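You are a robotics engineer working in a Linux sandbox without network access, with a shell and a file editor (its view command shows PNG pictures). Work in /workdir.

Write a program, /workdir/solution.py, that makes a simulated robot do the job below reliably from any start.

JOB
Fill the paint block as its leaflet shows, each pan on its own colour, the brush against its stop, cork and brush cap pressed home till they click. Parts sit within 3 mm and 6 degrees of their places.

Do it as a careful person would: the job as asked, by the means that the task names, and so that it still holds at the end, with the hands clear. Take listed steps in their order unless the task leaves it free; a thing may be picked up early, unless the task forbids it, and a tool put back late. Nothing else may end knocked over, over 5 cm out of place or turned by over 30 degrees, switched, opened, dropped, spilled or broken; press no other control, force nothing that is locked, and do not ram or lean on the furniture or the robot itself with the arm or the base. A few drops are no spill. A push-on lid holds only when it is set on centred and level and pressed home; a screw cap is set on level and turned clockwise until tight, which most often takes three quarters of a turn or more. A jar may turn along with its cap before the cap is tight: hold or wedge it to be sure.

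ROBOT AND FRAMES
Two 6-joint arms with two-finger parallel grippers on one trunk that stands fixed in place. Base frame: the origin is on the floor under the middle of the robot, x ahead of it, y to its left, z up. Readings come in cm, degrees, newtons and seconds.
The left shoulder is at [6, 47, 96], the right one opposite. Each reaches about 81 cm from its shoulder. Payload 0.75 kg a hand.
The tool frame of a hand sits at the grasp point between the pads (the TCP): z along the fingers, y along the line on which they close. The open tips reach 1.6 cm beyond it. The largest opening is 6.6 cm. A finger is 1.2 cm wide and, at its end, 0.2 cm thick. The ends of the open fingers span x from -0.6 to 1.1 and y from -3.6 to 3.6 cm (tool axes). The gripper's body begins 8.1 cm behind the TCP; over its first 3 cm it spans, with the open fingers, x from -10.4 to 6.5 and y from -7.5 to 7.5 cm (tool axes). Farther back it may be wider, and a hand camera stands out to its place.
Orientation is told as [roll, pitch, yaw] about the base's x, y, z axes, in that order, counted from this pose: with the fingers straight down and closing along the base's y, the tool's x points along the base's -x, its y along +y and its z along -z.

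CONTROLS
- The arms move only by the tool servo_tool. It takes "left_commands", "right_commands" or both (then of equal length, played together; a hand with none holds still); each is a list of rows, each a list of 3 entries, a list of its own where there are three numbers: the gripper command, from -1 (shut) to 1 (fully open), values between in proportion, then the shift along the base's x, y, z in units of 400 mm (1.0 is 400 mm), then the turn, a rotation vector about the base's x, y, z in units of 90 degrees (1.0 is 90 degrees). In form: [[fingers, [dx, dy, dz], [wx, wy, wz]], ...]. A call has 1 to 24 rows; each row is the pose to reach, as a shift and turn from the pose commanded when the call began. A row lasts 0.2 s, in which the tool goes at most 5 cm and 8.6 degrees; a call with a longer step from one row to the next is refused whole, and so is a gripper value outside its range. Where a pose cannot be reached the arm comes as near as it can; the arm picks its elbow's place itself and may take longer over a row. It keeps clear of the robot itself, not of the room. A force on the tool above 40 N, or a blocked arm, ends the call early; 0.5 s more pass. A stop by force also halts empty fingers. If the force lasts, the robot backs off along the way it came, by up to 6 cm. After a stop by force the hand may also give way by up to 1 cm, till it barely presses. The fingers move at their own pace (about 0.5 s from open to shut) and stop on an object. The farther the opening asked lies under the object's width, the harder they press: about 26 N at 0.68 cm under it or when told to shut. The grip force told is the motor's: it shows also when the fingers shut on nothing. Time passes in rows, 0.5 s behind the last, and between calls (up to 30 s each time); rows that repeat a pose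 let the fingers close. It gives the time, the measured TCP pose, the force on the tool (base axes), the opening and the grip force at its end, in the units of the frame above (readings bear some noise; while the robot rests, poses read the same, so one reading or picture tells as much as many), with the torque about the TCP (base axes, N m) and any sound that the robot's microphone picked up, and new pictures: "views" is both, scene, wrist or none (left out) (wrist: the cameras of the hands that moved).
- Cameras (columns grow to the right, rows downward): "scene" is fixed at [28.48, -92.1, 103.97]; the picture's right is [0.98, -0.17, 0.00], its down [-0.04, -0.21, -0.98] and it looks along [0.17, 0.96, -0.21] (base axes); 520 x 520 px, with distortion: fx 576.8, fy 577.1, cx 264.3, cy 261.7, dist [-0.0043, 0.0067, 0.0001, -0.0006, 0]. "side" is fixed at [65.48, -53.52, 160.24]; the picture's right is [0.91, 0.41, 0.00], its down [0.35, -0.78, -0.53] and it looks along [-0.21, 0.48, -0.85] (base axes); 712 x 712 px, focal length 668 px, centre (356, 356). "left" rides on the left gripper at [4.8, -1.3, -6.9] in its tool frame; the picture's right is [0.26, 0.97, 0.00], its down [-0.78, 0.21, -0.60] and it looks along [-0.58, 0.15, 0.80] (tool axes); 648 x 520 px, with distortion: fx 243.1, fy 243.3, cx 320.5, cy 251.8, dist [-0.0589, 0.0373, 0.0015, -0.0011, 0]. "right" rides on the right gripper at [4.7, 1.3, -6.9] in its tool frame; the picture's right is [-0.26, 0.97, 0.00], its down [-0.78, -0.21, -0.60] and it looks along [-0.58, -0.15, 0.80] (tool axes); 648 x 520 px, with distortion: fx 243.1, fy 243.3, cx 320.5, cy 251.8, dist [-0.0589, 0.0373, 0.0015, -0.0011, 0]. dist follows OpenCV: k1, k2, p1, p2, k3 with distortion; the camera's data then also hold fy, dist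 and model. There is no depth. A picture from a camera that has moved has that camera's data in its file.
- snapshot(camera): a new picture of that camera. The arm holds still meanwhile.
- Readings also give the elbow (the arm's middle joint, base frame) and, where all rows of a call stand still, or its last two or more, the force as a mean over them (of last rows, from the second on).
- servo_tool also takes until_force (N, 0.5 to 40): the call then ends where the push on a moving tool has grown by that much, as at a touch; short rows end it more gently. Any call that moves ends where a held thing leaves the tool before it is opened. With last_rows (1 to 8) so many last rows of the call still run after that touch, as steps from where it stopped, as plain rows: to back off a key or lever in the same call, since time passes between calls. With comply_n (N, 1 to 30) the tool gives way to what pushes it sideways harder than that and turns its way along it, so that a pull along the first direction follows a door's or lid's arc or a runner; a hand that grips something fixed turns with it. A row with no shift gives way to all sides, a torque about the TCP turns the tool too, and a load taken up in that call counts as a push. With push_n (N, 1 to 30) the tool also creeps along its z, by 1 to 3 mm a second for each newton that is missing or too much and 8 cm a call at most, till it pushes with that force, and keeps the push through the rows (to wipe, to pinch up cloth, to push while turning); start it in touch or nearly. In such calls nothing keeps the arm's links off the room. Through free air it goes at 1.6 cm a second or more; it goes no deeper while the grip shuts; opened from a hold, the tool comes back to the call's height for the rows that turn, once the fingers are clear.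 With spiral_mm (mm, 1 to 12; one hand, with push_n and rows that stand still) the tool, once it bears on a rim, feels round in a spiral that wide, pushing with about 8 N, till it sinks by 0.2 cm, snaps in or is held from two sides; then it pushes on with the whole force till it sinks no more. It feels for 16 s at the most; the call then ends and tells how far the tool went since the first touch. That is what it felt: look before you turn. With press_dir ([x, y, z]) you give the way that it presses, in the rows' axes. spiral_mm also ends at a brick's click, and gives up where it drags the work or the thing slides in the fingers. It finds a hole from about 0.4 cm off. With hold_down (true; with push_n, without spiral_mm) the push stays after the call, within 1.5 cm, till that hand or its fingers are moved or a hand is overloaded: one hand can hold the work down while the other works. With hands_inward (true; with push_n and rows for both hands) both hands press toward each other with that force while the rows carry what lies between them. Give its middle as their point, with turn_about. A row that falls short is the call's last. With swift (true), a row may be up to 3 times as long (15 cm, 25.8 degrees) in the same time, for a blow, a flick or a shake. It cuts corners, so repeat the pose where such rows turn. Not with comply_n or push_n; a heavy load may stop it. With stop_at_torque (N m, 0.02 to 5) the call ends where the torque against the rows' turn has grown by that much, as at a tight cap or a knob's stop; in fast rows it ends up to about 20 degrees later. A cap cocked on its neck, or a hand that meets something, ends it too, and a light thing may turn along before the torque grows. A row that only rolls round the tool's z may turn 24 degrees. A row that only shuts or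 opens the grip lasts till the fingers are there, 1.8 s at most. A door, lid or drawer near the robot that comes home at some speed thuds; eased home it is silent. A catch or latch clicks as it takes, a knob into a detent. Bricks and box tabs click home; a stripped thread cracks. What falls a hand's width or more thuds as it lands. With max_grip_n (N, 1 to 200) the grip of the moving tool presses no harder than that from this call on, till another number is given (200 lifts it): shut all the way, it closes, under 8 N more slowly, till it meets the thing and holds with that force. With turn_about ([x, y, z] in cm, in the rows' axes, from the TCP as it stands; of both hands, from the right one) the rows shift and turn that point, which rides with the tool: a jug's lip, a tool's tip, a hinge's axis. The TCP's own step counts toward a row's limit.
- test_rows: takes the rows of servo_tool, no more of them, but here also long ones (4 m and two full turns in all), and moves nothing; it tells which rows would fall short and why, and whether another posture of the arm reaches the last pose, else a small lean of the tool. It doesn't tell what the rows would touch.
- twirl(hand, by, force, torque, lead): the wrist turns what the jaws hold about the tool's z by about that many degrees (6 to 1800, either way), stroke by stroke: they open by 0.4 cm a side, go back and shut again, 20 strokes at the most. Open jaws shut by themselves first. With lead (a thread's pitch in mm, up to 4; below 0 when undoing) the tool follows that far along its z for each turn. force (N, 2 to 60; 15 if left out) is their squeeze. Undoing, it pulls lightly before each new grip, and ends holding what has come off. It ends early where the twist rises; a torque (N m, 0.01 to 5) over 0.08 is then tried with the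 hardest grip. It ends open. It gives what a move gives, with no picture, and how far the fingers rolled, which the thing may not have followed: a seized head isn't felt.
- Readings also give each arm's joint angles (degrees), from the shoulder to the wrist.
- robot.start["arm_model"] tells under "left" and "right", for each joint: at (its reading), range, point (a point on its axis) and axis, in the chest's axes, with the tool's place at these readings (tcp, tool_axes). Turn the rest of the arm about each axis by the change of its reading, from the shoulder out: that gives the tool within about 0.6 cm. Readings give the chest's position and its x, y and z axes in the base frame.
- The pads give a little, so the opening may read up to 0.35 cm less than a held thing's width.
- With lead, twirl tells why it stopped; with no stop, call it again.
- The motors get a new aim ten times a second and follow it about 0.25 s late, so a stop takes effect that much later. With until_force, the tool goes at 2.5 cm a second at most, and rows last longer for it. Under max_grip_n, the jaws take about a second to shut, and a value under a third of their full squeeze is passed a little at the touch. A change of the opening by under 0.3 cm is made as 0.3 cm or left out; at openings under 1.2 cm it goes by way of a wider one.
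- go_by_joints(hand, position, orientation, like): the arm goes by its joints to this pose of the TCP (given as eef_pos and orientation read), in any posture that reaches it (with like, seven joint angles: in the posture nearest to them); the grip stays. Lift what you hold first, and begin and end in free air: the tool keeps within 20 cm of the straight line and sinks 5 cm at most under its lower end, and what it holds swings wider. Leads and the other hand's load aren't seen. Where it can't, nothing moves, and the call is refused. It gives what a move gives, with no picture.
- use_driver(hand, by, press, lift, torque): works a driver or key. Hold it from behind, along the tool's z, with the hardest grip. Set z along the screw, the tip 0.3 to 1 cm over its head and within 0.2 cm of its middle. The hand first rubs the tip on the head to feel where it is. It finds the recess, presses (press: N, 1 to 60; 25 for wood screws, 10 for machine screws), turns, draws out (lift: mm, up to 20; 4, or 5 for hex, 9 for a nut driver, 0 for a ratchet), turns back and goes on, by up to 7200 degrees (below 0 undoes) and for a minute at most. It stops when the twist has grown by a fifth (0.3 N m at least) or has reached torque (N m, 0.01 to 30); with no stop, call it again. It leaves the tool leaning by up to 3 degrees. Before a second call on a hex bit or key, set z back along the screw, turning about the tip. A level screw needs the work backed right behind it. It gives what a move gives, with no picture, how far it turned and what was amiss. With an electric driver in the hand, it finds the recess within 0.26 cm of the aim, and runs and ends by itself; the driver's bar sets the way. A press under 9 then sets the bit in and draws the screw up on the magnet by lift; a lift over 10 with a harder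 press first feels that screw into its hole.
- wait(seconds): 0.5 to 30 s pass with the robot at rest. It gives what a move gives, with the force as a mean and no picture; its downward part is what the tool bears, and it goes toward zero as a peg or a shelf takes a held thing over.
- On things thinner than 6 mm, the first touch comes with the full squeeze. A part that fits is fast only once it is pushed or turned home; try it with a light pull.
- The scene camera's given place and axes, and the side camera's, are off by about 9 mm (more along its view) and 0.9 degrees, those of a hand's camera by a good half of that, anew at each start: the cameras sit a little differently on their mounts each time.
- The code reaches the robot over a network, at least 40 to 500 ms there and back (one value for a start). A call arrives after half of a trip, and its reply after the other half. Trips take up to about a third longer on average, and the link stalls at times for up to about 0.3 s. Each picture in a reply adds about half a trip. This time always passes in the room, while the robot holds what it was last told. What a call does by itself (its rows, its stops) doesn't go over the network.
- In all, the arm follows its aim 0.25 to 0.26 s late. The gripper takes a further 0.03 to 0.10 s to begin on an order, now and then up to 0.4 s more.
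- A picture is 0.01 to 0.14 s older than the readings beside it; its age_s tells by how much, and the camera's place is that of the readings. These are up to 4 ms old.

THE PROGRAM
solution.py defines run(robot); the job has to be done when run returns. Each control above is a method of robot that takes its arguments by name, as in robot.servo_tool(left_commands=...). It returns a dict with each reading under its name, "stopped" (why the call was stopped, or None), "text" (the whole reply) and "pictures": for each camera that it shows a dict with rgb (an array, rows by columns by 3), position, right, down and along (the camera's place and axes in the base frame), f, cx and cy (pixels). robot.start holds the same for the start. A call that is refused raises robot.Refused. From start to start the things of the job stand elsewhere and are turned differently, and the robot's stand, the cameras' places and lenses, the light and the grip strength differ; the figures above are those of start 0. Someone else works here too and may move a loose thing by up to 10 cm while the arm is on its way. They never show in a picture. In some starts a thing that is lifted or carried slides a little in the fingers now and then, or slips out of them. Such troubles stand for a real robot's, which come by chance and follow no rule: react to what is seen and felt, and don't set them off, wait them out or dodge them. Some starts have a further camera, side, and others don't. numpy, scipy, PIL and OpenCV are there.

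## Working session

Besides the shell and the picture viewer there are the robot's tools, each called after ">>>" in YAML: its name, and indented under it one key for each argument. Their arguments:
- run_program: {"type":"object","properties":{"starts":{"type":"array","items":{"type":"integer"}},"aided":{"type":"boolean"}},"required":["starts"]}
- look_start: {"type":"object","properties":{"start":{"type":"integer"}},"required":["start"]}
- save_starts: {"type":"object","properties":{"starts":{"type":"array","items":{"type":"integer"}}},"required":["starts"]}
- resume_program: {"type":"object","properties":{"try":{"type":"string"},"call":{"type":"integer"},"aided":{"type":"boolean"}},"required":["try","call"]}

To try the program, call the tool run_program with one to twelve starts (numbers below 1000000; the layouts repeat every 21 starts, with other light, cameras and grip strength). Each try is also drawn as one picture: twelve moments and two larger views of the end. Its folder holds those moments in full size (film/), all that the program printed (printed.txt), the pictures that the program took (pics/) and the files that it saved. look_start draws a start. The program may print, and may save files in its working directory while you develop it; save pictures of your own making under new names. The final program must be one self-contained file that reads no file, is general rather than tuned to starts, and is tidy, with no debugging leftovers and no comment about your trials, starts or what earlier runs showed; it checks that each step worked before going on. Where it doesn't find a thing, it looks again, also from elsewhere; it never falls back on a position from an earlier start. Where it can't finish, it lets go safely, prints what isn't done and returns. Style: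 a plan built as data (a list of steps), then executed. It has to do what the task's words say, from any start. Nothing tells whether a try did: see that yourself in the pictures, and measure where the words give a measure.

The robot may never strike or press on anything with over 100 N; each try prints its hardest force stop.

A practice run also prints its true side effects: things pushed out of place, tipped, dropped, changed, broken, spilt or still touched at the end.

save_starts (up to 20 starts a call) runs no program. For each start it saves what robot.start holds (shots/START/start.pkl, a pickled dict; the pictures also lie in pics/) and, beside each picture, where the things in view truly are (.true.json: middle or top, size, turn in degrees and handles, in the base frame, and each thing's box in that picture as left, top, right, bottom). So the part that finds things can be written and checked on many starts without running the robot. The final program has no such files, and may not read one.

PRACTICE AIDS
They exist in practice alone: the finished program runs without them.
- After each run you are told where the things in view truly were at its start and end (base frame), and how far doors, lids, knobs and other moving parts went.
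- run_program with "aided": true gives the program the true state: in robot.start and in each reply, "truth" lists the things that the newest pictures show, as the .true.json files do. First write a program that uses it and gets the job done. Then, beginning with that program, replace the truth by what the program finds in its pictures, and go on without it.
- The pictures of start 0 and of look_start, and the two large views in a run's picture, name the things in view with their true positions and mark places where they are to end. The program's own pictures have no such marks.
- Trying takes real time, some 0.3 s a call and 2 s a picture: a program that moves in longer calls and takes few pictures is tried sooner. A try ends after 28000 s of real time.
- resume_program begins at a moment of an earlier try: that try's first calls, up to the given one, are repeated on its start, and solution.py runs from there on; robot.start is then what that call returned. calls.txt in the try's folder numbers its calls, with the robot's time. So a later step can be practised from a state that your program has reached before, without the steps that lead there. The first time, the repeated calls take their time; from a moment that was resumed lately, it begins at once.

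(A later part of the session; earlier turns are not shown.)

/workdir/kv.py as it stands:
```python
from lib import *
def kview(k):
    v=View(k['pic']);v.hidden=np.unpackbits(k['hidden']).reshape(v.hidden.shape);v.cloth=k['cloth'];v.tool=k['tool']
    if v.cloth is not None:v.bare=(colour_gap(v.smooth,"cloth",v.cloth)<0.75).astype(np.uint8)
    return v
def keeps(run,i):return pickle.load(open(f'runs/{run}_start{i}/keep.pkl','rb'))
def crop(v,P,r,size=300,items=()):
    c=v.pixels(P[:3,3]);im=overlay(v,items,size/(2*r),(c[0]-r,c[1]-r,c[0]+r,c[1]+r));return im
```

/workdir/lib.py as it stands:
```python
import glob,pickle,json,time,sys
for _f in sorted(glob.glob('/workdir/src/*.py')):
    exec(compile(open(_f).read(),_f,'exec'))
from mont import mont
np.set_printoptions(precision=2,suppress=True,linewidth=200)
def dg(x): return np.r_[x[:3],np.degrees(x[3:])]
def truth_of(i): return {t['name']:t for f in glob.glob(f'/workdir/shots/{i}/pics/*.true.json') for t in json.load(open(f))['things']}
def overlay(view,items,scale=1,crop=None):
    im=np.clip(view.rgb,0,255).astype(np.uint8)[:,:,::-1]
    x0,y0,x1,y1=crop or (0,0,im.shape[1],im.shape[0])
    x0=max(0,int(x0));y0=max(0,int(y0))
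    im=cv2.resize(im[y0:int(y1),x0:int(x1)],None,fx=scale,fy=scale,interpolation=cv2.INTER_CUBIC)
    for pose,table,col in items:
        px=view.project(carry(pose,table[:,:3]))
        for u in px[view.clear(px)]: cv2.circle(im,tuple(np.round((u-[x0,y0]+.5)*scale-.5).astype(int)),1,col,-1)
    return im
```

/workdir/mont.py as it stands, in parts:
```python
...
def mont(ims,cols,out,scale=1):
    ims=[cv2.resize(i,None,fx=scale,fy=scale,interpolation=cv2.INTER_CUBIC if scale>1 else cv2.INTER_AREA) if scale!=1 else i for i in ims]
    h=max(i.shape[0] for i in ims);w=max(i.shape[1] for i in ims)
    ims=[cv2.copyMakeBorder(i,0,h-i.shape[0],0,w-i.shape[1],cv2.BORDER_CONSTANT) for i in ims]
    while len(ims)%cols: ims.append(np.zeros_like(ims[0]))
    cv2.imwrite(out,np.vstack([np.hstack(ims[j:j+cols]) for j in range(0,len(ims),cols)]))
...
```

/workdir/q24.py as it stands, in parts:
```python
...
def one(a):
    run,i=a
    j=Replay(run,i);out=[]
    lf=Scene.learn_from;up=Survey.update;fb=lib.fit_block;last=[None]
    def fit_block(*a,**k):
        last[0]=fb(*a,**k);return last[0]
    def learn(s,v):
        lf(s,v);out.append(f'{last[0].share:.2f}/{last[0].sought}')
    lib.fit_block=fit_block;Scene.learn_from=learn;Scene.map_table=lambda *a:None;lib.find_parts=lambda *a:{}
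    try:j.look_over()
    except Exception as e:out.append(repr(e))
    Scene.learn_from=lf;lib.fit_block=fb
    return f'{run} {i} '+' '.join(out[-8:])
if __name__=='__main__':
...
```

>>> run_program:
  starts: [94,95,96,97,98,99,100,101,102,103,104,105]

```text
start 94: the program ran to its end; ended at 766 s after 271 calls; force stops 0; side effects: none; picture: runs/026_start94/film.png
truly, at the start (base frame, cm): paint block middle [56.2, -17.0, 75.3], turned -90.0 degrees; yellow paint pan middle [49.1, 1.8, 74.8], turned -93.0 degrees; orange paint pan middle [62.2, 8.2, 74.8], turned -170.0 degrees; red paint pan middle [41.8, -16.4, 74.8], turned -170.0 degrees; pink paint pan middle [62.4, -1.4, 74.8], turned -123.0 degrees; purple paint pan middle [47.8, 15.6, 74.8], turned -140.0 degrees; blue paint pan middle [55.2, 1.7, 74.8], turned -166.0 degrees; green paint pan middle [42.7, -6.2, 74.8], turned 37.0 degrees; brown paint pan middle [44.1, 9.0, 74.8], turned -115.0 degrees; black paint pan middle [56.3, 12.9, 74.8], turned -102.0 degrees; teal water pot middle [52.8, -34.1, 76.1], turned 2.0 degrees; white mixing dish middle [54.3, -42.0, 74.9], turned -128.0 degrees; pocket brush middle [42.3, -26.1, 75.2], turned 17.0 degrees; cork stopper middle [62.8, -31.9, 75.1], turned -25.0 degrees; brass brush cap middle [51.9, -52.2, 74.6], turned 158.0 degrees; brush rest middle [41.9, -24.6, 74.6], turned -73.0 degrees
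truly, at the end (base frame, cm): paint block middle [45.8, -2.8, 75.3], turned -91.0 degrees; yellow paint pan middle [51.6, 4.3, 75.7], turned -90.0 degrees; orange paint pan middle [51.5, -0.2, 75.7], turned 179.0 degrees; red paint pan middle [51.3, -4.5, 75.7], turned -167.0 degrees; pink paint pan middle [47.2, 4.3, 75.7], turned -121.0 degrees; purple paint pan middle [47.0, 0.0, 75.7], turned -143.0 degrees; blue paint pan middle [47.0, -4.4, 75.7], turned -176.0 degrees; green paint pan middle [42.8, 4.5, 75.7], turned 63.0 degrees; brown paint pan middle [42.7, 0.1, 75.7], turned -122.0 degrees; black paint pan middle [42.6, -4.3, 75.7], turned -122.0 degrees; teal water pot middle [50.6, -9.6, 77.0], turned 26.0 degrees; white mixing dish middle [44.1, -9.4, 75.8], turned -70.0 degrees; pocket brush middle [39.1, -2.4, 76.2], turned -1.0 degrees; cork stopper middle [50.6, -9.6, 79.3], turned -2.0 degrees; brass brush cap middle [39.0, -7.2, 76.2], turned -1.0 degrees; iris leaf quill middle [28.2, 34.4, 75.2], turned 0.0 degrees
the paint block is filled

start 95: the program ran to its end; ended at 613 s after 224 calls; force stops 0; side effects: none; picture: runs/026_start95/film.png
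truly, at the start (base frame, cm): paint block middle [51.1, -7.2, 75.3], turned 21.0 degrees; yellow paint pan middle [53.6, 16.5, 74.8], turned -119.0 degrees; orange paint pan middle [58.2, 26.7, 74.8], turned -150.0 degrees; red paint pan middle [39.5, 12.3, 74.8], turned 46.0 degrees; pink paint pan middle [59.9, 7.6, 74.8], turned 107.0 degrees; purple paint pan middle [40.2, 26.3, 74.8], turned 133.0 degrees; blue paint pan middle [65.0, 12.4, 74.8], turned 109.0 degrees; green paint pan middle [54.0, 10.1, 74.8], turned -67.0 degrees; brown paint pan middle [48.6, 9.8, 74.8], turned -80.0 degrees; black paint pan middle [41.2, 20.5, 74.8], turned 64.0 degrees; teal water pot middle [61.2, -24.3, 76.1], turned -149.0 degrees; white mixing dish middle [60.4, -40.5, 74.9], turned 69.0 degrees; pocket brush middle [44.4, -26.7, 75.2], turned 20.0 degrees; cork stopper middle [41.8, -43.1, 75.1], turned 150.0 degrees; brass brush cap middle [52.1, -34.2, 74.6], turned -51.0 degrees; brush rest middle [44.0, -25.2, 74.6], turned -70.0 degrees
truly, at the end (base frame, cm): paint block middle [45.0, -3.9, 75.3], turned -81.0 degrees; yellow paint pan middle [49.3, 4.1, 75.7], turned -131.0 degrees; orange paint pan middle [50.1, -0.2, 75.7], turned -106.0 degrees; red paint pan middle [50.7, -4.5, 75.7], turned 52.0 degrees; pink paint pan middle [45.0, 3.4, 75.7], turned 94.0 degrees; purple paint pan middle [45.7, -0.9, 75.7], turned 163.0 degrees; blue paint pan middle [46.5, -5.3, 75.7], turned 86.0 degrees; green paint pan middle [40.7, 2.7, 75.7], turned -71.0 degrees; brown paint pan middle [41.3, -1.6, 75.7], turned -64.0 degrees; black paint pan middle [42.1, -6.0, 75.7], turned 45.0 degrees; teal water pot middle [51.0, -9.7, 77.0], turned -131.0 degrees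; white mixing dish middle [44.4, -10.7, 75.8], turned 136.0 degrees; pocket brush middle [38.3, -4.7, 76.2], turned -171.0 degrees; cork stopper middle [51.0, -9.7, 79.3], turned -176.0 degrees; brass brush cap middle [39.1, -9.4, 76.2], turned 9.0 degrees; flax quill middle [32.2, 44.4, 75.2], turned 180.0 degrees
the paint block is filled

start 96: the program ran to its end; ended at 663 s after 230 calls; force stops 0; side effects: none; picture: runs/026_start96/film.png
truly, at the start (base frame, cm): paint block middle [56.7, 0.1, 75.3], turned -90.0 degrees; yellow paint pan middle [50.6, 25.8, 74.8], turned -169.0 degrees; orange paint pan middle [57.3, 33.7, 74.8], turned -60.0 degrees; red paint pan middle [41.8, 8.6, 74.8], turned -165.0 degrees; pink paint pan middle [56.2, 17.5, 74.8], turned 133.0 degrees; purple paint pan middle [40.0, 30.4, 74.8], turned 152.0 degrees; blue paint pan middle [60.9, 23.0, 74.8], turned 152.0 degrees; green paint pan middle [47.6, 15.4, 74.8], turned 125.0 degrees; brown paint pan middle [42.7, 21.0, 74.8], turned -148.0 degrees; black paint pan middle [47.0, 32.3, 74.8], turned 158.0 degrees; teal water pot middle [48.1, -32.2, 76.1], turned -158.0 degrees; white mixing dish middle [39.0, -4.0, 74.9], turned 52.0 degrees; pocket brush middle [41.4, -19.8, 75.2], turned -21.0 degrees; cork stopper middle [59.9, -17.7, 75.1], turned 147.0 degrees; brass brush cap middle [50.4, -23.8, 74.6], turned -159.0 degrees; brush rest middle [42.0, -18.4, 74.6], turned -111.0 degrees
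truly, at the end (base frame, cm): paint block middle [45.4, 2.2, 75.3], turned -90.0 degrees; yellow paint pan middle [50.9, 9.5, 75.7], turned 176.0 degrees; orange paint pan middle [51.0, 5.1, 75.7], turned -88.0 degrees; red paint pan middle [51.0, 0.7, 75.7], turned 176.0 degrees; pink paint pan middle [46.5, 9.5, 75.7], turned 120.0 degrees; purple paint pan middle [46.5, 5.1, 75.7], turned 131.0 degrees; blue paint pan middle [46.5, 0.7, 75.7], turned 126.0 degrees; green paint pan middle [42.2, 9.5, 75.7], turned 117.0 degrees; brown paint pan middle [42.1, 5.1, 75.7], turned -162.0 degrees; black paint pan middle [42.2, 0.7, 75.7], turned 126.0 degrees; teal water pot middle [50.3, -4.4, 77.0], turned -134.0 degrees; white mixing dish middle [43.8, -4.4, 75.8], turned 58.0 degrees; pocket brush middle [38.6, 2.5, 76.2], turned 0.0 degrees; cork stopper middle [50.3, -4.4, 79.3], turned 162.0 degrees; brass brush cap middle [38.6, -2.3, 76.2], turned 0.0 degrees; flax quill middle [32.2, 54.4, 75.2], turned 180.0 degrees
the paint block is filled

start 97: the program ran to its end; ended at 638 s after 245 calls; force stops 0; side effects: none; picture: runs/026_start97/film.png
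truly, at the start (base frame, cm): paint block middle [56.7, -9.1, 75.3], turned -85.0 degrees; yellow paint pan middle [56.7, 19.9, 74.8], turned -18.0 degrees; orange paint pan middle [64.0, 25.3, 74.8], turned 149.0 degrees; red paint pan middle [44.2, 10.6, 74.8], turned -19.0 degrees; pink paint pan middle [64.4, 12.4, 74.8], turned 113.0 degrees; purple paint pan middle [43.6, 21.2, 74.8], turned 70.0 degrees; blue paint pan middle [44.0, 4.0, 74.8], turned -153.0 degrees; green paint pan middle [52.3, 12.5, 74.8], turned -60.0 degrees; brown paint pan middle [49.5, 7.1, 74.8], turned 88.0 degrees; black paint pan middle [50.4, 21.5, 74.8], turned -114.0 degrees; teal water pot middle [41.2, -14.9, 76.1], turned -54.0 degrees; white mixing dish middle [60.4, -27.6, 74.9], turned -2.0 degrees; pocket brush middle [42.8, -30.1, 75.2], turned 20.0 degrees; cork stopper middle [73.6, -33.4, 75.1], turned -50.0 degrees; brass brush cap middle [53.5, -24.8, 74.6], turned -15.0 degrees; brush rest middle [42.4, -28.7, 74.6], turned -70.0 degrees
truly, at the end (base frame, cm): paint block middle [46.4, -2.5, 75.3], turned -85.0 degrees; yellow paint pan middle [51.3, 5.1, 75.7], turned -32.0 degrees; orange paint pan middle [51.7, 0.8, 75.7], turned 125.0 degrees; red paint pan middle [52.0, -3.6, 75.7], turned -32.0 degrees; pink paint pan middle [47.0, 4.7, 75.7], turned 97.0 degrees; purple paint pan middle [47.3, 0.3, 75.7], turned 55.0 degrees; blue paint pan middle [47.7, -4.1, 75.7], turned -134.0 degrees; green paint pan middle [42.6, 4.3, 75.7], turned -72.0 degrees; brown paint pan middle [43.0, -0.1, 75.7], turned 79.0 degrees; black paint pan middle [43.4, -4.5, 75.7], turned -138.0 degrees; teal water pot middle [52.0, -8.7, 77.0], turned -58.0 degrees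; white mixing dish middle [45.4, -9.2, 75.8], turned 52.0 degrees; pocket brush middle [39.7, -2.8, 76.2], turned 5.0 degrees; cork stopper middle [52.0, -8.7, 79.3], turned -81.0 degrees; brass brush cap middle [40.1, -7.7, 76.2], turned -175.0 degrees; flax quill middle [32.2, 44.3, 75.2], turned 180.0 degrees
the paint block is filled

start 98: the program ran to its end; ended at 623 s after 242 calls; force stops 0; side effects: none; picture: runs/026_start98/film.png
truly, at the start (base frame, cm): paint block middle [55.7, -4.3, 75.3], turned 177.0 degrees; yellow paint pan middle [54.4, 23.8, 74.8], turned 176.0 degrees; orange paint pan middle [66.9, 29.9, 74.8], turned 163.0 degrees; red paint pan middle [42.8, 9.3, 74.8], turned -153.0 degrees; pink paint pan middle [65.9, 13.4, 74.8], turned -66.0 degrees; purple paint pan middle [43.2, 25.2, 74.8], turned -35.0 degrees; blue paint pan middle [57.1, 18.4, 74.8], turned 159.0 degrees; green paint pan middle [48.9, 10.4, 74.8], turned 164.0 degrees; brown paint pan middle [44.7, 17.8, 74.8], turned -77.0 degrees; black paint pan middle [63.0, 21.0, 74.8], turned 44.0 degrees; teal water pot middle [56.2, -36.4, 76.1], turned 64.0 degrees; white mixing dish middle [37.9, -10.8, 74.9], turned 44.0 degrees; pocket brush middle [56.7, -23.0, 75.2], turned -35.0 degrees; cork stopper middle [40.3, -2.7, 75.1], turned -35.0 degrees; brass brush cap middle [40.9, -21.0, 74.6], turned -171.0 degrees; brush rest middle [57.6, -21.8, 74.6], turned -125.0 degrees
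truly, at the end (base frame, cm): paint block middle [45.7, 1.4, 75.3], turned -103.0 degrees; yellow paint pan middle [52.8, 7.2, 75.7], turned 161.0 degrees; orange paint pan middle [51.8, 2.9, 75.7], turned 134.0 degrees; red paint pan middle [50.7, -1.4, 75.7], turned -154.0 degrees; pink paint pan middle [48.4, 8.2, 75.7], turned -79.0 degrees; purple paint pan middle [47.4, 3.9, 75.7], turned -51.0 degrees; blue paint pan middle [46.5, -0.4, 75.7], turned 139.0 degrees; green paint pan middle [44.2, 9.2, 75.7], turned 161.0 degrees; brown paint pan middle [43.2, 4.9, 75.7], turned -90.0 degrees; black paint pan middle [42.2, 0.7, 75.7], turned 16.0 degrees; teal water pot middle [49.0, -6.2, 77.0], turned 97.0 degrees; white mixing dish middle [42.6, -4.6, 75.8], turned 44.0 degrees; pocket brush middle [39.3, 3.2, 76.2], turned -13.0 degrees; cork stopper middle [49.0, -6.2, 79.3], turned -43.0 degrees; brass brush cap middle [38.2, -1.4, 76.2], turned 167.0 degrees; flax quill middle [32.2, 49.3, 75.2], turned 180.0 degrees
the paint block is filled

start 99: the program ran to its end; ended at 709 s after 267 calls; force stops 0; side effects: none; picture: runs/026_start99/film.png
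truly, at the start (base frame, cm): paint block middle [58.3, -8.7, 75.3], turned -95.0 degrees; yellow paint pan middle [44.9, 3.0, 74.8], turned -64.0 degrees; orange paint pan middle [50.6, 15.7, 74.8], turned 92.0 degrees; red paint pan middle [44.2, 19.0, 74.8], turned 67.0 degrees; pink paint pan middle [64.9, 6.1, 74.8], turned -125.0 degrees; purple paint pan middle [39.3, 12.7, 74.8], turned -171.0 degrees; blue paint pan middle [57.9, 7.3, 74.8], turned -73.0 degrees; green paint pan middle [51.0, 6.7, 74.8], turned -81.0 degrees; brown paint pan middle [55.7, 19.4, 74.8], turned -86.0 degrees; black paint pan middle [61.2, 24.4, 74.8], turned -28.0 degrees; teal water pot middle [59.4, -32.6, 76.1], turned -70.0 degrees; white mixing dish middle [44.4, -3.9, 74.9], turned -54.0 degrees; pocket brush middle [40.1, -24.3, 75.2], turned 11.0 degrees; cork stopper middle [53.1, -24.0, 75.1], turned 105.0 degrees; brass brush cap middle [46.3, -33.2, 74.6], turned -166.0 degrees; brush rest middle [39.9, -22.8, 74.6], turned -79.0 degrees
truly, at the end (base frame, cm): paint block middle [46.3, 1.8, 75.3], turned -97.0 degrees; yellow paint pan middle [52.6, 8.3, 75.7], turned -54.0 degrees; orange paint pan middle [52.1, 3.9, 75.7], turned 83.0 degrees; red paint pan middle [51.6, -0.5, 75.7], turned 77.0 degrees; pink paint pan middle [48.3, 8.8, 75.7], turned -113.0 degrees; purple paint pan middle [47.8, 4.4, 75.7], turned -171.0 degrees; blue paint pan middle [47.3, 0.0, 75.7], turned -104.0 degrees; green paint pan middle [43.9, 9.3, 75.7], turned -85.0 degrees; brown paint pan middle [43.4, 4.9, 75.7], turned -106.0 degrees; black paint pan middle [42.9, 0.6, 75.7], turned -59.0 degrees; teal water pot middle [50.5, -5.4, 77.0], turned -42.0 degrees;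 white mixing dish middle [44.0, -4.7, 75.8], turned -65.0 degrees; pocket brush middle [39.7, 2.8, 76.2], turned -7.0 degrees; cork stopper middle [50.5, -5.4, 79.3], turned 122.0 degrees; brass brush cap middle [39.1, -1.9, 76.2], turned -7.0 degrees; flax quill middle [32.2, 44.3, 75.2], turned 180.0 degrees
the paint block is filled

start 100: the program ran to its end; ended at 702 s after 257 calls; force stops 0; side effects: none; picture: runs/026_start100/film.png
truly, at the start (base frame, cm): paint block middle [58.9, -15.2, 75.3], turned -91.0 degrees; yellow paint pan middle [48.5, 8.9, 74.8], turned -170.0 degrees; orange paint pan middle [65.0, 15.7, 74.8], turned -21.0 degrees; red paint pan middle [45.7, -3.3, 74.8], turned -52.0 degrees; pink paint pan middle [53.1, 0.8, 74.8], turned -151.0 degrees; purple paint pan middle [42.2, 18.0, 74.8], turned -74.0 degrees; blue paint pan middle [55.0, 9.5, 74.8], turned -161.0 degrees; green paint pan middle [44.4, -9.6, 74.8], turned 39.0 degrees; brown paint pan middle [40.7, 9.3, 74.8], turned 175.0 degrees; black paint pan middle [57.0, 15.6, 74.8], turned 114.0 degrees; teal water pot middle [37.4, -31.5, 76.1], turned 30.0 degrees; white mixing dish middle [37.0, -2.7, 74.9], turned -33.0 degrees; pocket brush middle [44.6, -23.3, 75.2], turned 18.0 degrees; cork stopper middle [51.8, -43.5, 75.1], turned 32.0 degrees; brass brush cap middle [59.9, -37.1, 74.6], turned -167.0 degrees; brush rest middle [44.2, -21.8, 74.6], turned -72.0 degrees
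truly, at the end (base frame, cm): paint block middle [46.5, -4.6, 75.3], turned -93.0 degrees; yellow paint pan middle [52.4, 2.4, 75.7], turned -173.0 degrees; orange paint pan middle [52.2, -2.0, 75.7], turned -39.0 degrees; red paint pan middle [52.0, -6.4, 75.7], turned -58.0 degrees; pink paint pan middle [48.1, 2.5, 75.7], turned -153.0 degrees; purple paint pan middle [47.8, -1.8, 75.7], turned -94.0 degrees; blue paint pan middle [47.6, -6.2, 75.7], turned -175.0 degrees; green paint pan middle [43.7, 2.7, 75.7], turned 37.0 degrees; brown paint pan middle [43.5, -1.7, 75.7], turned 180.0 degrees; black paint pan middle [43.3, -5.9, 75.7], turned 91.0 degrees; teal water pot middle [51.2, -11.4, 77.0], turned 41.0 degrees; white mixing dish middle [44.6, -11.1, 75.8], turned 5.0 degrees; pocket brush middle [39.8, -3.9, 76.2], turned -3.0 degrees; cork stopper middle [51.2, -11.4, 79.3], turned 66.0 degrees; brass brush cap middle [39.6, -8.7, 76.2], turned 177.0 degrees; flax quill middle [32.2, 39.3, 75.2], turned 180.0 degrees
the paint block is filled

start 101: the program ran to its end; ended at 606 s after 228 calls; force stops 0; side effects: none; picture: runs/026_start101/film.png
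truly, at the start (base frame, cm): paint block middle [56.7, 0.4, 75.3], turned -86.0 degrees; yellow paint pan middle [51.0, 24.4, 74.8], turned -61.0 degrees; orange paint pan middle [68.2, 32.4, 74.8], turned -68.0 degrees; red paint pan middle [48.7, 18.0, 74.8], turned -23.0 degrees; pink paint pan middle [61.9, 20.7, 74.8], turned -176.0 degrees; purple paint pan middle [45.5, 34.1, 74.8], turned -12.0 degrees; blue paint pan middle [60.0, 26.1, 74.8], turned 22.0 degrees; green paint pan middle [54.3, 18.8, 74.8], turned 164.0 degrees; brown paint pan middle [39.9, 23.1, 74.8], turned -106.0 degrees; black paint pan middle [43.0, 29.0, 74.8], turned -123.0 degrees; teal water pot middle [59.4, -14.8, 76.1], turned 69.0 degrees; white mixing dish middle [42.7, 10.0, 74.9], turned -68.0 degrees; pocket brush middle [40.8, -16.2, 75.2], turned -8.0 degrees; cork stopper middle [71.2, -24.1, 75.1], turned 111.0 degrees; brass brush cap middle [58.6, -26.8, 74.6], turned 103.0 degrees; brush rest middle [41.1, -14.8, 74.6], turned -98.0 degrees
truly, at the end (base frame, cm): paint block middle [45.8, 4.6, 75.3], turned -86.0 degrees; yellow paint pan middle [50.9, 12.1, 75.7], turned -50.0 degrees; orange paint pan middle [51.2, 7.8, 75.7], turned -96.0 degrees; red paint pan middle [51.5, 3.3, 75.7], turned -22.0 degrees; pink paint pan middle [46.5, 11.8, 75.7], turned 168.0 degrees; purple paint pan middle [46.8, 7.4, 75.7], turned -35.0 degrees; blue paint pan middle [47.1, 3.0, 75.7], turned -3.0 degrees; green paint pan middle [42.1, 11.6, 75.7], turned 149.0 degrees; brown paint pan middle [42.4, 7.2, 75.7], turned -119.0 degrees; black paint pan middle [42.7, 2.8, 75.7], turned -148.0 degrees; teal water pot middle [51.2, -1.7, 77.0], turned 76.0 degrees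; white mixing dish middle [44.7, -2.1, 75.8], turned -88.0 degrees; pocket brush middle [39.1, 4.4, 76.2], turned 3.0 degrees; cork stopper middle [51.2, -1.7, 79.3], turned 137.0 degrees; brass brush cap middle [39.3, -0.4, 76.2], turned 3.0 degrees; iris leaf quill middle [28.2, 54.4, 75.2], turned 0.0 degrees
draw the block near: the left arm stopped: stopped in row 5 (left hand): the held thing left the tool; the commanded pose is now the measured one
the paint block is filled

start 102: the program ran to its end; ended at 614 s after 258 calls; force stops 0; side effects: none; picture: runs/026_start102/film.png
truly, at the start (base frame, cm): paint block middle [53.2, 1.8, 75.3], turned 168.0 degrees; yellow paint pan middle [49.1, 24.3, 74.8], turned -76.0 degrees; orange paint pan middle [63.8, 31.0, 74.8], turned 16.0 degrees; red paint pan middle [46.6, 16.6, 74.8], turned 136.0 degrees; pink paint pan middle [66.0, 20.1, 74.8], turned -12.0 degrees; purple paint pan middle [39.9, 33.9, 74.8], turned 114.0 degrees; blue paint pan middle [59.8, 15.7, 74.8], turned 50.0 degrees; green paint pan middle [54.3, 16.4, 74.8], turned -70.0 degrees; brown paint pan middle [41.2, 23.6, 74.8], turned -53.0 degrees; black paint pan middle [50.6, 30.8, 74.8], turned -71.0 degrees; teal water pot middle [36.6, -14.5, 76.1], turned -57.0 degrees; white mixing dish middle [54.3, -33.9, 74.9], turned -172.0 degrees; pocket brush middle [44.5, -18.1, 75.2], turned -2.0 degrees; cork stopper middle [60.2, -26.2, 75.1], turned 72.0 degrees; brass brush cap middle [59.3, -14.3, 74.6], turned 65.0 degrees; brush rest middle [44.6, -16.6, 74.6], turned -92.0 degrees
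truly, at the end (base frame, cm): paint block middle [46.1, 4.0, 75.3], turned -101.0 degrees; yellow paint pan middle [52.8, 10.1, 75.7], turned -96.0 degrees; orange paint pan middle [52.0, 5.8, 75.7], turned -11.0 degrees; red paint pan middle [51.2, 1.5, 75.7], turned 159.0 degrees; pink paint pan middle [48.5, 10.9, 75.7], turned -28.0 degrees; purple paint pan middle [47.7, 6.5, 75.7], turned 81.0 degrees; blue paint pan middle [46.9, 2.3, 75.7], turned 33.0 degrees; green paint pan middle [44.2, 11.7, 75.7], turned -90.0 degrees; brown paint pan middle [43.4, 7.4, 75.7], turned -76.0 degrees; black paint pan middle [42.6, 3.1, 75.7], turned -101.0 degrees; teal water pot middle [49.8, -3.4, 77.0], turned -69.0 degrees; white mixing dish middle [43.3, -2.2, 75.8], turned -137.0 degrees; pocket brush middle [39.5, 5.5, 76.2], turned -11.0 degrees; cork stopper middle [49.8, -3.4, 79.3], turned 96.0 degrees; brass brush cap middle [38.7, 0.7, 76.2], turned -10.0 degrees; iris leaf quill middle [28.2, 54.3, 75.2], turned 0.0 degrees
draw the block near: the block has moved
the paint block is filled

start 103: the program ran to its end; ended at 544 s after 220 calls; force stops 0; side effects: none; picture: runs/026_start103/film.png
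truly, at the start (base frame, cm): paint block middle [51.0, -1.6, 75.3], turned -98.0 degrees; yellow paint pan middle [59.6, 24.1, 74.8], turned -2.0 degrees; orange paint pan middle [49.3, 20.4, 74.8], turned 118.0 degrees; red paint pan middle [42.1, 13.9, 74.8], turned 10.0 degrees; pink paint pan middle [57.9, 14.4, 74.8], turned -93.0 degrees; purple paint pan middle [43.2, 19.8, 74.8], turned 132.0 degrees; blue paint pan middle [54.9, 21.2, 74.8], turned -89.0 degrees; green paint pan middle [51.6, 14.2, 74.8], turned 7.0 degrees; brown paint pan middle [40.0, 27.0, 74.8], turned -21.0 degrees; black paint pan middle [58.8, 30.3, 74.8], turned -40.0 degrees; teal water pot middle [50.0, -39.1, 76.1], turned -60.0 degrees; white mixing dish middle [55.7, -18.4, 74.9], turned 152.0 degrees; pocket brush middle [41.0, -22.5, 75.2], turned 10.0 degrees; cork stopper middle [61.2, -34.0, 75.1], turned 155.0 degrees; brass brush cap middle [53.0, -27.1, 74.6], turned -53.0 degrees; iris leaf quill middle [39.6, 49.3, 75.2], turned 0.0 degrees
truly, at the end (base frame, cm): paint block middle [45.3, 2.3, 75.3], turned -99.0 degrees; yellow paint pan middle [51.9, 8.7, 75.7], turned -10.0 degrees; orange paint pan middle [51.3, 4.3, 75.7], turned 107.0 degrees; red paint pan middle [50.6, 0.0, 75.7], turned 25.0 degrees; pink paint pan middle [47.6, 9.3, 75.7], turned -114.0 degrees; purple paint pan middle [47.0, 4.9, 75.7], turned 123.0 degrees; blue paint pan middle [46.3, 0.6, 75.7], turned -111.0 degrees; green paint pan middle [43.3, 9.9, 75.7], turned 28.0 degrees; brown paint pan middle [42.6, 5.6, 75.7], turned -39.0 degrees; black paint pan middle [41.9, 1.3, 75.7], turned -95.0 degrees; teal water pot middle [49.3, -5.0, 77.0], turned -25.0 degrees; white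 mixing dish middle [42.7, -4.0, 75.8], turned 172.0 degrees; pocket brush middle [38.7, 3.6, 76.2], turned -9.0 degrees; cork stopper middle [49.3, -5.0, 79.3], turned -174.0 degrees; brass brush cap middle [38.0, -1.2, 76.2], turned -9.0 degrees; iris leaf quill middle [28.2, 49.3, 75.2], turned 0.0 degrees
the paint block is filled

start 104: the program ran to its end; ended at 644 s after 254 calls; force stops 0; side effects: none; picture: runs/026_start104/film.png
truly, at the start (base frame, cm): paint block middle [56.2, -7.0, 75.3], turned -90.0 degrees; yellow paint pan middle [45.0, 9.4, 74.8], turned -75.0 degrees; orange paint pan middle [57.6, 20.0, 74.8], turned -93.0 degrees; red paint pan middle [37.6, -7.1, 74.8], turned -178.0 degrees; pink paint pan middle [62.2, 9.8, 74.8], turned -109.0 degrees; purple paint pan middle [44.5, 20.5, 74.8], turned 137.0 degrees; blue paint pan middle [63.8, 17.8, 74.8], turned -129.0 degrees; green paint pan middle [56.0, 9.0, 74.8], turned 164.0 degrees; brown paint pan middle [42.2, 3.3, 74.8], turned -102.0 degrees; black paint pan middle [47.5, 14.9, 74.8], turned -118.0 degrees; teal water pot middle [66.1, -38.3, 76.1], turned -123.0 degrees; white mixing dish middle [60.7, -27.6, 74.9], turned 40.0 degrees; pocket brush middle [40.2, -21.0, 75.2], turned -11.0 degrees; cork stopper middle [40.6, -33.6, 75.1], turned 60.0 degrees; brass brush cap middle [50.4, -38.0, 74.6], turned -146.0 degrees; brush rest middle [40.6, -19.5, 74.6], turned -101.0 degrees
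truly, at the end (base frame, cm): paint block middle [46.1, -0.6, 75.3], turned -90.0 degrees; yellow paint pan middle [51.8, 6.6, 75.7], turned -73.0 degrees; orange paint pan middle [51.7, 2.1, 75.7], turned -110.0 degrees; red paint pan middle [51.6, -2.3, 75.7], turned -175.0 degrees; pink paint pan middle [47.4, 6.6, 75.7], turned -120.0 degrees; purple paint pan middle [47.3, 2.2, 75.7], turned 124.0 degrees; blue paint pan middle [47.3, -2.2, 75.7], turned -152.0 degrees; green paint pan middle [43.0, 6.6, 75.7], turned 154.0 degrees; brown paint pan middle [42.9, 2.2, 75.7], turned -102.0 degrees; black paint pan middle [42.9, -2.2, 75.7], turned -133.0 degrees; teal water pot middle [51.0, -7.2, 77.0], turned -95.0 degrees; white mixing dish middle [44.4, -7.2, 75.8], turned 86.0 degrees; pocket brush middle [39.3, -0.3, 76.2], turned -1.0 degrees; cork stopper middle [51.0, -7.2, 79.3], turned 80.0 degrees; brass brush cap middle [39.3, -5.1, 76.2], turned 179.0 degrees; iris leaf quill middle [28.2, 44.3, 75.2], turned 0.0 degrees
seat the pot: the right arm stopped: stopped in row 5 (right hand): the held thing left the tool; the commanded pose is now the measured one
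the paint block is filled

start 105: the program ran to its end; ended at 616 s after 237 calls; force stops 0; side effects: none; picture: runs/026_start105/film.png
truly, at the start (base frame, cm): paint block middle [55.0, -7.1, 75.3], turned -98.0 degrees; yellow paint pan middle [53.0, 24.3, 74.8], turned 145.0 degrees; orange paint pan middle [52.5, 17.6, 74.8], turned -84.0 degrees; red paint pan middle [39.5, -6.5, 74.8], turned 55.0 degrees; pink paint pan middle [62.1, 12.1, 74.8], turned -113.0 degrees; purple paint pan middle [40.6, 25.5, 74.8], turned -78.0 degrees; blue paint pan middle [60.5, 17.3, 74.8], turned 82.0 degrees; green paint pan middle [55.3, 8.4, 74.8], turned -90.0 degrees; brown paint pan middle [40.7, 12.9, 74.8], turned -21.0 degrees; black paint pan middle [42.4, 19.0, 74.8], turned -140.0 degrees; teal water pot middle [50.3, -43.4, 76.1], turned 66.0 degrees; white mixing dish middle [58.3, -32.1, 74.9], turned 167.0 degrees; pocket brush middle [40.9, -18.4, 75.2], turned -4.0 degrees; cork stopper middle [39.7, -30.3, 75.1], turned -80.0 degrees; brass brush cap middle [52.0, -22.1, 74.6], turned -27.0 degrees; brush rest middle [41.1, -16.9, 74.6], turned -94.0 degrees
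truly, at the end (base frame, cm): paint block middle [45.9, -1.7, 75.3], turned -100.0 degrees; yellow paint pan middle [52.7, 4.3, 75.7], turned 128.0 degrees; orange paint pan middle [51.9, 0.0, 75.7], turned -75.0 degrees; red paint pan middle [51.1, -4.3, 75.7], turned 49.0 degrees; pink paint pan middle [48.4, 5.2, 75.7], turned -126.0 degrees; purple paint pan middle [47.6, 0.8, 75.7], turned -55.0 degrees; blue paint pan middle [46.8, -3.5, 75.7], turned 59.0 degrees; green paint pan middle [44.0, 5.9, 75.7], turned -100.0 degrees; brown paint pan middle [43.3, 1.6, 75.7], turned -18.0 degrees; black paint pan middle [42.5, -2.8, 75.7], turned -156.0 degrees; teal water pot middle [49.6, -9.1, 77.0], turned 104.0 degrees; white mixing dish middle [43.1, -7.9, 75.8], turned -162.0 degrees; pocket brush middle [39.3, -0.2, 76.2], turned -11.0 degrees; cork stopper middle [49.6, -9.1, 79.3], turned -64.0 degrees; brass brush cap middle [38.4, -5.0, 76.2], turned -11.0 degrees; iris leaf quill middle [28.2, 44.3, 75.2], turned 0.0 degrees
the paint block is filled
```

```bash
cd /workdir && cp -r src src_v2 && grep -n -A32 "== press the cap" runs/026_start97/dev.txt | cut -c1-220; grep -B12 -A10 TROUBLE runs/026_start102/dev.txt | cut -c1-200
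```

```text
264:[223] == press the cap home t 45
265-[224]    block right 0.80/0.92 76 [ 0.03 -0.04  0.01  0.41  0.4  -0.31]
266-[224]    cap_on_bristles cap 0.88 [ 0.38 -0.02 -0.03 -0.    0.23  2.5 ]
267-[224]    cap on bristles: way 1.5786827397502687
268-[231]    press [('right', array([ 0.,  0., -4.]), array([ 40.  , -10.43,  75.73]), [-4.4, -3.5, 0.4]), ('left', array([  0.,  -0., -15.]), array([38.74,  5.14, 75.73]), [4.9, -6.9, 10.9])]
269-[232]    press [('right', array([ 0.,  3., -4.]), array([39.76, -9.64, 75.87]), [-1.9, -4.0, 0.8]), ('left', array([  0.,  -3., -15.]), array([38.69,  5.16, 75.75]), [5.2, -3.0, 11.2])]
270-[233]    note ['heard: snap'] None
271-[233]    note ['heard: snap'] None
272-[233]    press [('right', array([ 1.,  6., -4.]), array([39.73, -9.21, 75.94]), [-0.3, -8.8, 0.8]), ('left', array([  0.,  -6., -15.]), array([38.67,  5.14, 75.76]), [2.8, 5.7, 15.4])]
273-[234]    press [('right', array([-0., -0., -2.]), array([39.73, -9.29, 75.89]), [-0.6, -1.1, 0.3]), ('left', array([ -0.,  -0., -10.]), array([38.67,  5.18, 75.74]), [3.9, -4.7, 6.7])]
274-[237]    press [('left', array([0., 0., 0.]), array([38.63,  5.24, 75.77]), [-0.5, 0.9, 0.8])]
275-[238] == see that the capped brush lies against its stop t 46
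276-[241]    block right 0.72/0.93 196 [-0.05 -0.04 -0.07  0.46 -0.08  0.74]
277-[241]    chi 21 True [ 46.09  -2.75 -84.88]
278-[241]    seated? capped brush 0.78 0.74 [-0.09  0.08  0.04  1.27  0.12 -0.63]
279-[241]    inspect capped brush [-0.09 -0.08  0.04  0.    1.27 -0.63]
280-[241] == check the filled block t 46
281-[242]    block right 0.81/0.98 298 [-0.06 -0.02 -0.03  0.15  0.08 -0.31]
282-[242]    seated? black 1.00 1.00 [ 0.07 -0.01 -0.05 -0.37 -1.28 -0.  ]
283-[242]    seated? blue 1.00 0.94 [ 0.04 -0.01 -0.11 -0.28  0.26  0.  ]
284-[242]    seated? brown 0.99 0.95 [ 0.06 -0.01 -0.07 -1.2  -0.92 -0.  ]
285-[242]    seated? cork 0.87 0.87 [-0.11 -0.01  0.09 -0.6  -0.67 -0.  ]
286-[242]    seated? dish 1.00 0.98 [ 0.03  0.03 -0.01 -0.88 -0.65 -0.  ]
287-[242]    seated? green 0.88 0.83 [ 0.02  0.01 -0.05 -2.1   0.24  0.  ]
288-[242]    seated? orange 0.83 0.59 [ 0.09  0.1  -0.14 -1.96  2.44  0.01]
289-[242]    seated? pink 0.94 0.90 [-0.03  0.01 -0.01 -1.84  3.22  0.01]
290-[242]    seated? purple 0.97 0.97 [ 0.02  0.   -0.12 -1.31  0.46  0.  ]
291-[242]    seated? red 0.83 0.80 [ 0.06  0.07 -0.16 -1.41  1.25  0.  ]
292-[242]    seated? yellow 0.84 0.68 [ 0.02  0.02 -0.11 -4.35  3.22  0.01]
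293-[244]    block left 0.74/0.87 165 [-0.01  0.07 -0.01  0.5   0.75 -0.08]
294-[244]    chi 51 True [ 46.02  -2.71 -85.19]
295-[244]    seated? yellow 1.00 0.88 [ 0.05 -0.03 -0.15 -0.05 -0.63 -0.  ]
296-[244]    inspect yellow [ 0.04  0.05 -0.15  0.63 -0.1  -0.  ]
[10]    block right 0.36/0.49 269 [ 1.06 -1.98 -0.67  2.33  2.44  3.44]
[10]    block right 0.52/0.60 225 [-0.02  2.08 -0.31 -0.83 -1.22  1.99]
[10]    block right 0.91/0.93 269 [ 0.43  0.12  0.12 -0.6  -0.53  1.75]
[10]    block right 0.43/0.50 205 [-1.16  2.29  0.15  1.08  1.51  2.32]
[10]    block right 0.51/0.53 244 [ 0.39  0.09  0.19 -0.88 -0.36  1.69]
[10]    block right 0.29/0.38 253 [-0.14  1.87  0.57 -0.78  1.12  1.99]
[19]    chi 20 True [ 53.81   1.38 167.51]
[19] block [ 53.81   1.38 167.51] front 36.5 {'red': [47.6, 16.2], 'orange': [65.0, 30.7], 'yellow': [50.2, 24.0], 'blue': [60.6, 15.3], 'purple': [40.9, 33.7], 'pink': [66.9, 19.7], 'black': [51.6, 3
[19] == draw the block near t 30
[19] route [[53.8, 1.4, 167.5], [53.8, 1.4, 167.5], [46.0, 2.0, 260.3]] ['red']
[19] pick red left at [47.61 16.2  73.95] lean 9 swerve 0
[20]    block left 0.13/0.17 119 [ 0.09 -0.71 -0.5   0.86 -4.77  2.44]
[20] TROUBLE the block has moved ['act', 'draw_block_near', 'set_aside', '_pick', 'pick', 'look']
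[20] == make safe t 31
[22]    block left 0.55/0.56 379 [-0.99  2.44  0.02 -0.09 -0.1   1.31]
[22]    block left 0.98/1.00 295 [ 0.02  0.17  0.01 -0.    0.11  0.85]
[22]    block left 0.39/0.47 329 [ 1.62  0.22  0.01  1.18 -2.59  1.66]
[22]    block left 0.35/0.48 263 [ 0.84 -2.25  0.2  -1.98 11.46 -2.63]
[22]    block left 0.52/0.62 218 [-0.14  1.74  0.    2.55 -2.43  1.86]
[22]    FOUND BLOCK [48.52  4.67  2.95]
[22] == look over the table t 32
[22] block [ 48.52   4.67 168.89] front 36.5 {'red': [47.6, 16.2], 'orange': [65.0, 30.7], 'yellow': [50.2, 24.0], 'blue': [60.6, 15.3], 'purple': [40.9, 33.7], 'pink': [66.9, 19.7], 'black': [51.6, 3
[22] == draw the block near t 32
```

```bash
cd /workdir && cat > w1.py <<'E'
from kv import *
cases=[('023',65,152,(46.1,16.4)),('023',69,152,None),('023',52,215,(50.6,-19.8)),('025',87,38,(48.5,-18.9)),('022',58,None,None),('020',49,None,None)]
for run,i,n,p in cases:
    try:K=[k for k in keeps(run,i) if k['tag']=='search']
    except Exception as e:print(run,i,e);continue
    print(run,i,[(k['n'],k['lost']) for k in K][:14])
E
python w1.py; grep -n -i "brown" runs/023_start69/dev.txt | tail -12 | cut -c1-200; grep -n "purple" runs/020_start49/dev.txt | tail -8 | cut -c1-200; grep -n "pot" runs/022_start58/dev.txt | tail -18 | cut -c1-200
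```

```text
023 65 [(30, []), (30, []), (59, []), (59, []), (152, ['green']), (152, ['green']), (156, ['green']), (156, ['green']), (156, ['green']), (156, ['green']), (161, ['green']), (161, ['green']), (161, ['green']), (161, ['green'])]
023 69 [(64, []), (64, []), (85, []), (113, []), (113, []), (152, ['brown']), (152, ['brown']), (156, ['brown']), (156, ['brown']), (156, ['brown']), (156, ['brown']), (161, ['brown']), (161, ['brown']), (161, ['brown'])]
023 52 [(186, []), (186, []), (215, ['pot']), (215, ['pot']), (219, ['pot']), (219, ['pot']), (219, ['pot']), (219, ['pot']), (224, ['pot']), (224, ['pot']), (224, ['pot']), (224, ['pot']), (228, ['pot']), (228, ['pot'])]
025 87 [(36, ['pot']), (38, ['pot']), (38, ['pot']), (42, ['pot']), (42, ['pot']), (42, ['pot']), (42, ['pot']), (47, ['pot']), (47, ['pot']), (47, ['pot']), (47, ['pot']), (51, ['pot']), (51, ['pot']), (51, ['pot'])]
022 58 [(184, ['pot']), (186, ['pot']), (186, ['pot']), (190, ['pot']), (190, ['pot']), (190, ['pot']), (190, ['pot']), (195, ['pot']), (195, ['pot']), (195, ['pot']), (195, ['pot']), (199, ['pot']), (199, ['pot']), (199, ['pot'])]
020 49 [(23, ['purple', 'brown']), (23, ['purple', 'brown']), (23, ['purple', 'brown']), (23, ['purple', 'brown']), (28, ['purple', 'brown']), (28, ['purple', 'brown']), (28, ['purple', 'brown']), (28, ['purple', 'brown']), (32, ['purple']), (32, ['purple']), (32, ['purple']), (32, ['purple']), (37, ['purple']), (37, ['purple'])]
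555:[249]    recognise; still lost ['brown']
556:[254]    seated? brown 0.00 0.00 [-0.29  0.01 -0.19 -0.   -0.    0.  ]
557:[254]    seated? brown 0.00 0.00 [-0.29  0.01 -0.19  0.    0.    0.  ]
558:[254]    seated? brown 0.26 0.13 [ 0.31 -0.91  0.27  2.58 11.02  0.24]
559:[254]    seated? brown 0.25 0.22 [-0.23  0.16 -0.01  4.21 11.24 -0.  ]
560:[254]    seated? brown 0.74 0.00 [ 1.32 -0.24 -0.02  1.05  5.21 -0.  ]
561:[254]    seated? brown 0.29 0.27 [-0.14 -0.21  0.09  0.22  6.41 -0.  ]
562:[254]    seated? brown 0.25 0.00 [  0.24  -0.21   0.35   4.05 -12.7   -0.49]
563:[254]    seated? brown 0.29 0.25 [-0.2  -0.16 -0.27 -3.9   5.74  0.  ]
564:[254]    seated? brown 0.32 0.29 [-0.05 -0.18 -0.05 -2.    0.1   0.  ]
565:[254]    recognise; still lost ['brown']
566:[254] TROUBLE not in sight: brown ['act', 'seat', 'insert', 'fetch', 'find_lost']
75:[75] TROUBLE not in sight: purple ['act', 'draw_block_near', 'find_lost']
78:[76] block [ 58.78  -8.23 -88.45] front 36.0 {'red': [38.9, 7.7], 'orange': [64.7, 18.6], 'yellow': [54.3, 14.9], 'blue': [65.5, 12.6], 'pink': [58.5, 7.9], 'black': [44.5, -55.4], 'green': [49.5, 
80:[80]    recognise; still lost ['purple']
81:[85]    seated? purple 0.58 0.23 [-0.12  0.11  0.52 -0.2  -2.01 -0.  ]
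82:[85]    recognise; still lost ['purple']
83:[89]    recognise; still lost ['purple']
84:[94]    recognise; still lost ['purple']
85:[94] TROUBLE not in sight: purple ['act', 'draw_block_near', 'find_lost']
270:[216]    recognise; still lost ['pot']
271:[220]    recognise; still lost ['pot']
272:[225]    seated? pot 0.51 0.46 [-0.03  0.19 -0.07 -3.36  1.68  0.  ]
273:[225]    seated? pot 0.45 0.37 [ 0.4   0.03 -0.41  0.81 -2.08  0.  ]
274:[225]    recognise; still lost ['pot']
275:[225] TROUBLE not in sight: pot ['act', 'seat', 'insert', 'fetch', 'find_lost']
278:[226] block [ 46.41  -4.3  -92.97] front 36.5 {'cork': [52.0, -43.4], 'brush': [44.8, -23.0], 'cap': [60.2, -37.2]} ['pot']
290:[226] == seat the pot t 51
291:[228]    recognise; still lost ['pot']
292:[232]    recognise; still lost ['pot']
293:[237]    seated? pot 0.57 0.34 [ 0.05 -0.2   0.31 -1.37 -7.6   0.  ]
294:[237]    seated? pot 0.70 0.45 [-0.13 -0.41  0.09 -2.94 -1.45 -0.  ]
295:[237]    recognise; still lost ['pot']
296:[241]    recognise; still lost ['pot']
297:[246]    seated? pot 0.45 0.39 [ 0.27 -0.37 -0.42 -3.28  0.7   0.  ]
298:[246]    seated? pot 0.47 0.36 [ 0.28 -0.01 -0.39  1.82 -5.39  0.  ]
299:[246]    recognise; still lost ['pot']
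300:[246] TROUBLE not in sight: pot ['act', 'seat', 'insert', 'fetch', 'find_lost']
```

```bash
cd /workdir && cat > w2.py <<'E'
from kv import *
cases=[('023',65,152),('023',69,152),('023',52,215),('025',87,38),('022',58,186)]
ims=[]
for run,i,n in cases:
    K=[k for k in keeps(run,i) if k['tag']=='search' and k['n']==n]
    for k in K[:2]:
        im=k['pic']['rgb'][...,::-1].copy();cv2.putText(im,f"{run} {i}",(5,20),0,.6,(0,0,255),2);ims.append(im[:400,100:560])
mont(ims,4,'a.png')
E
python w2.py
```

```text
(no output)
```

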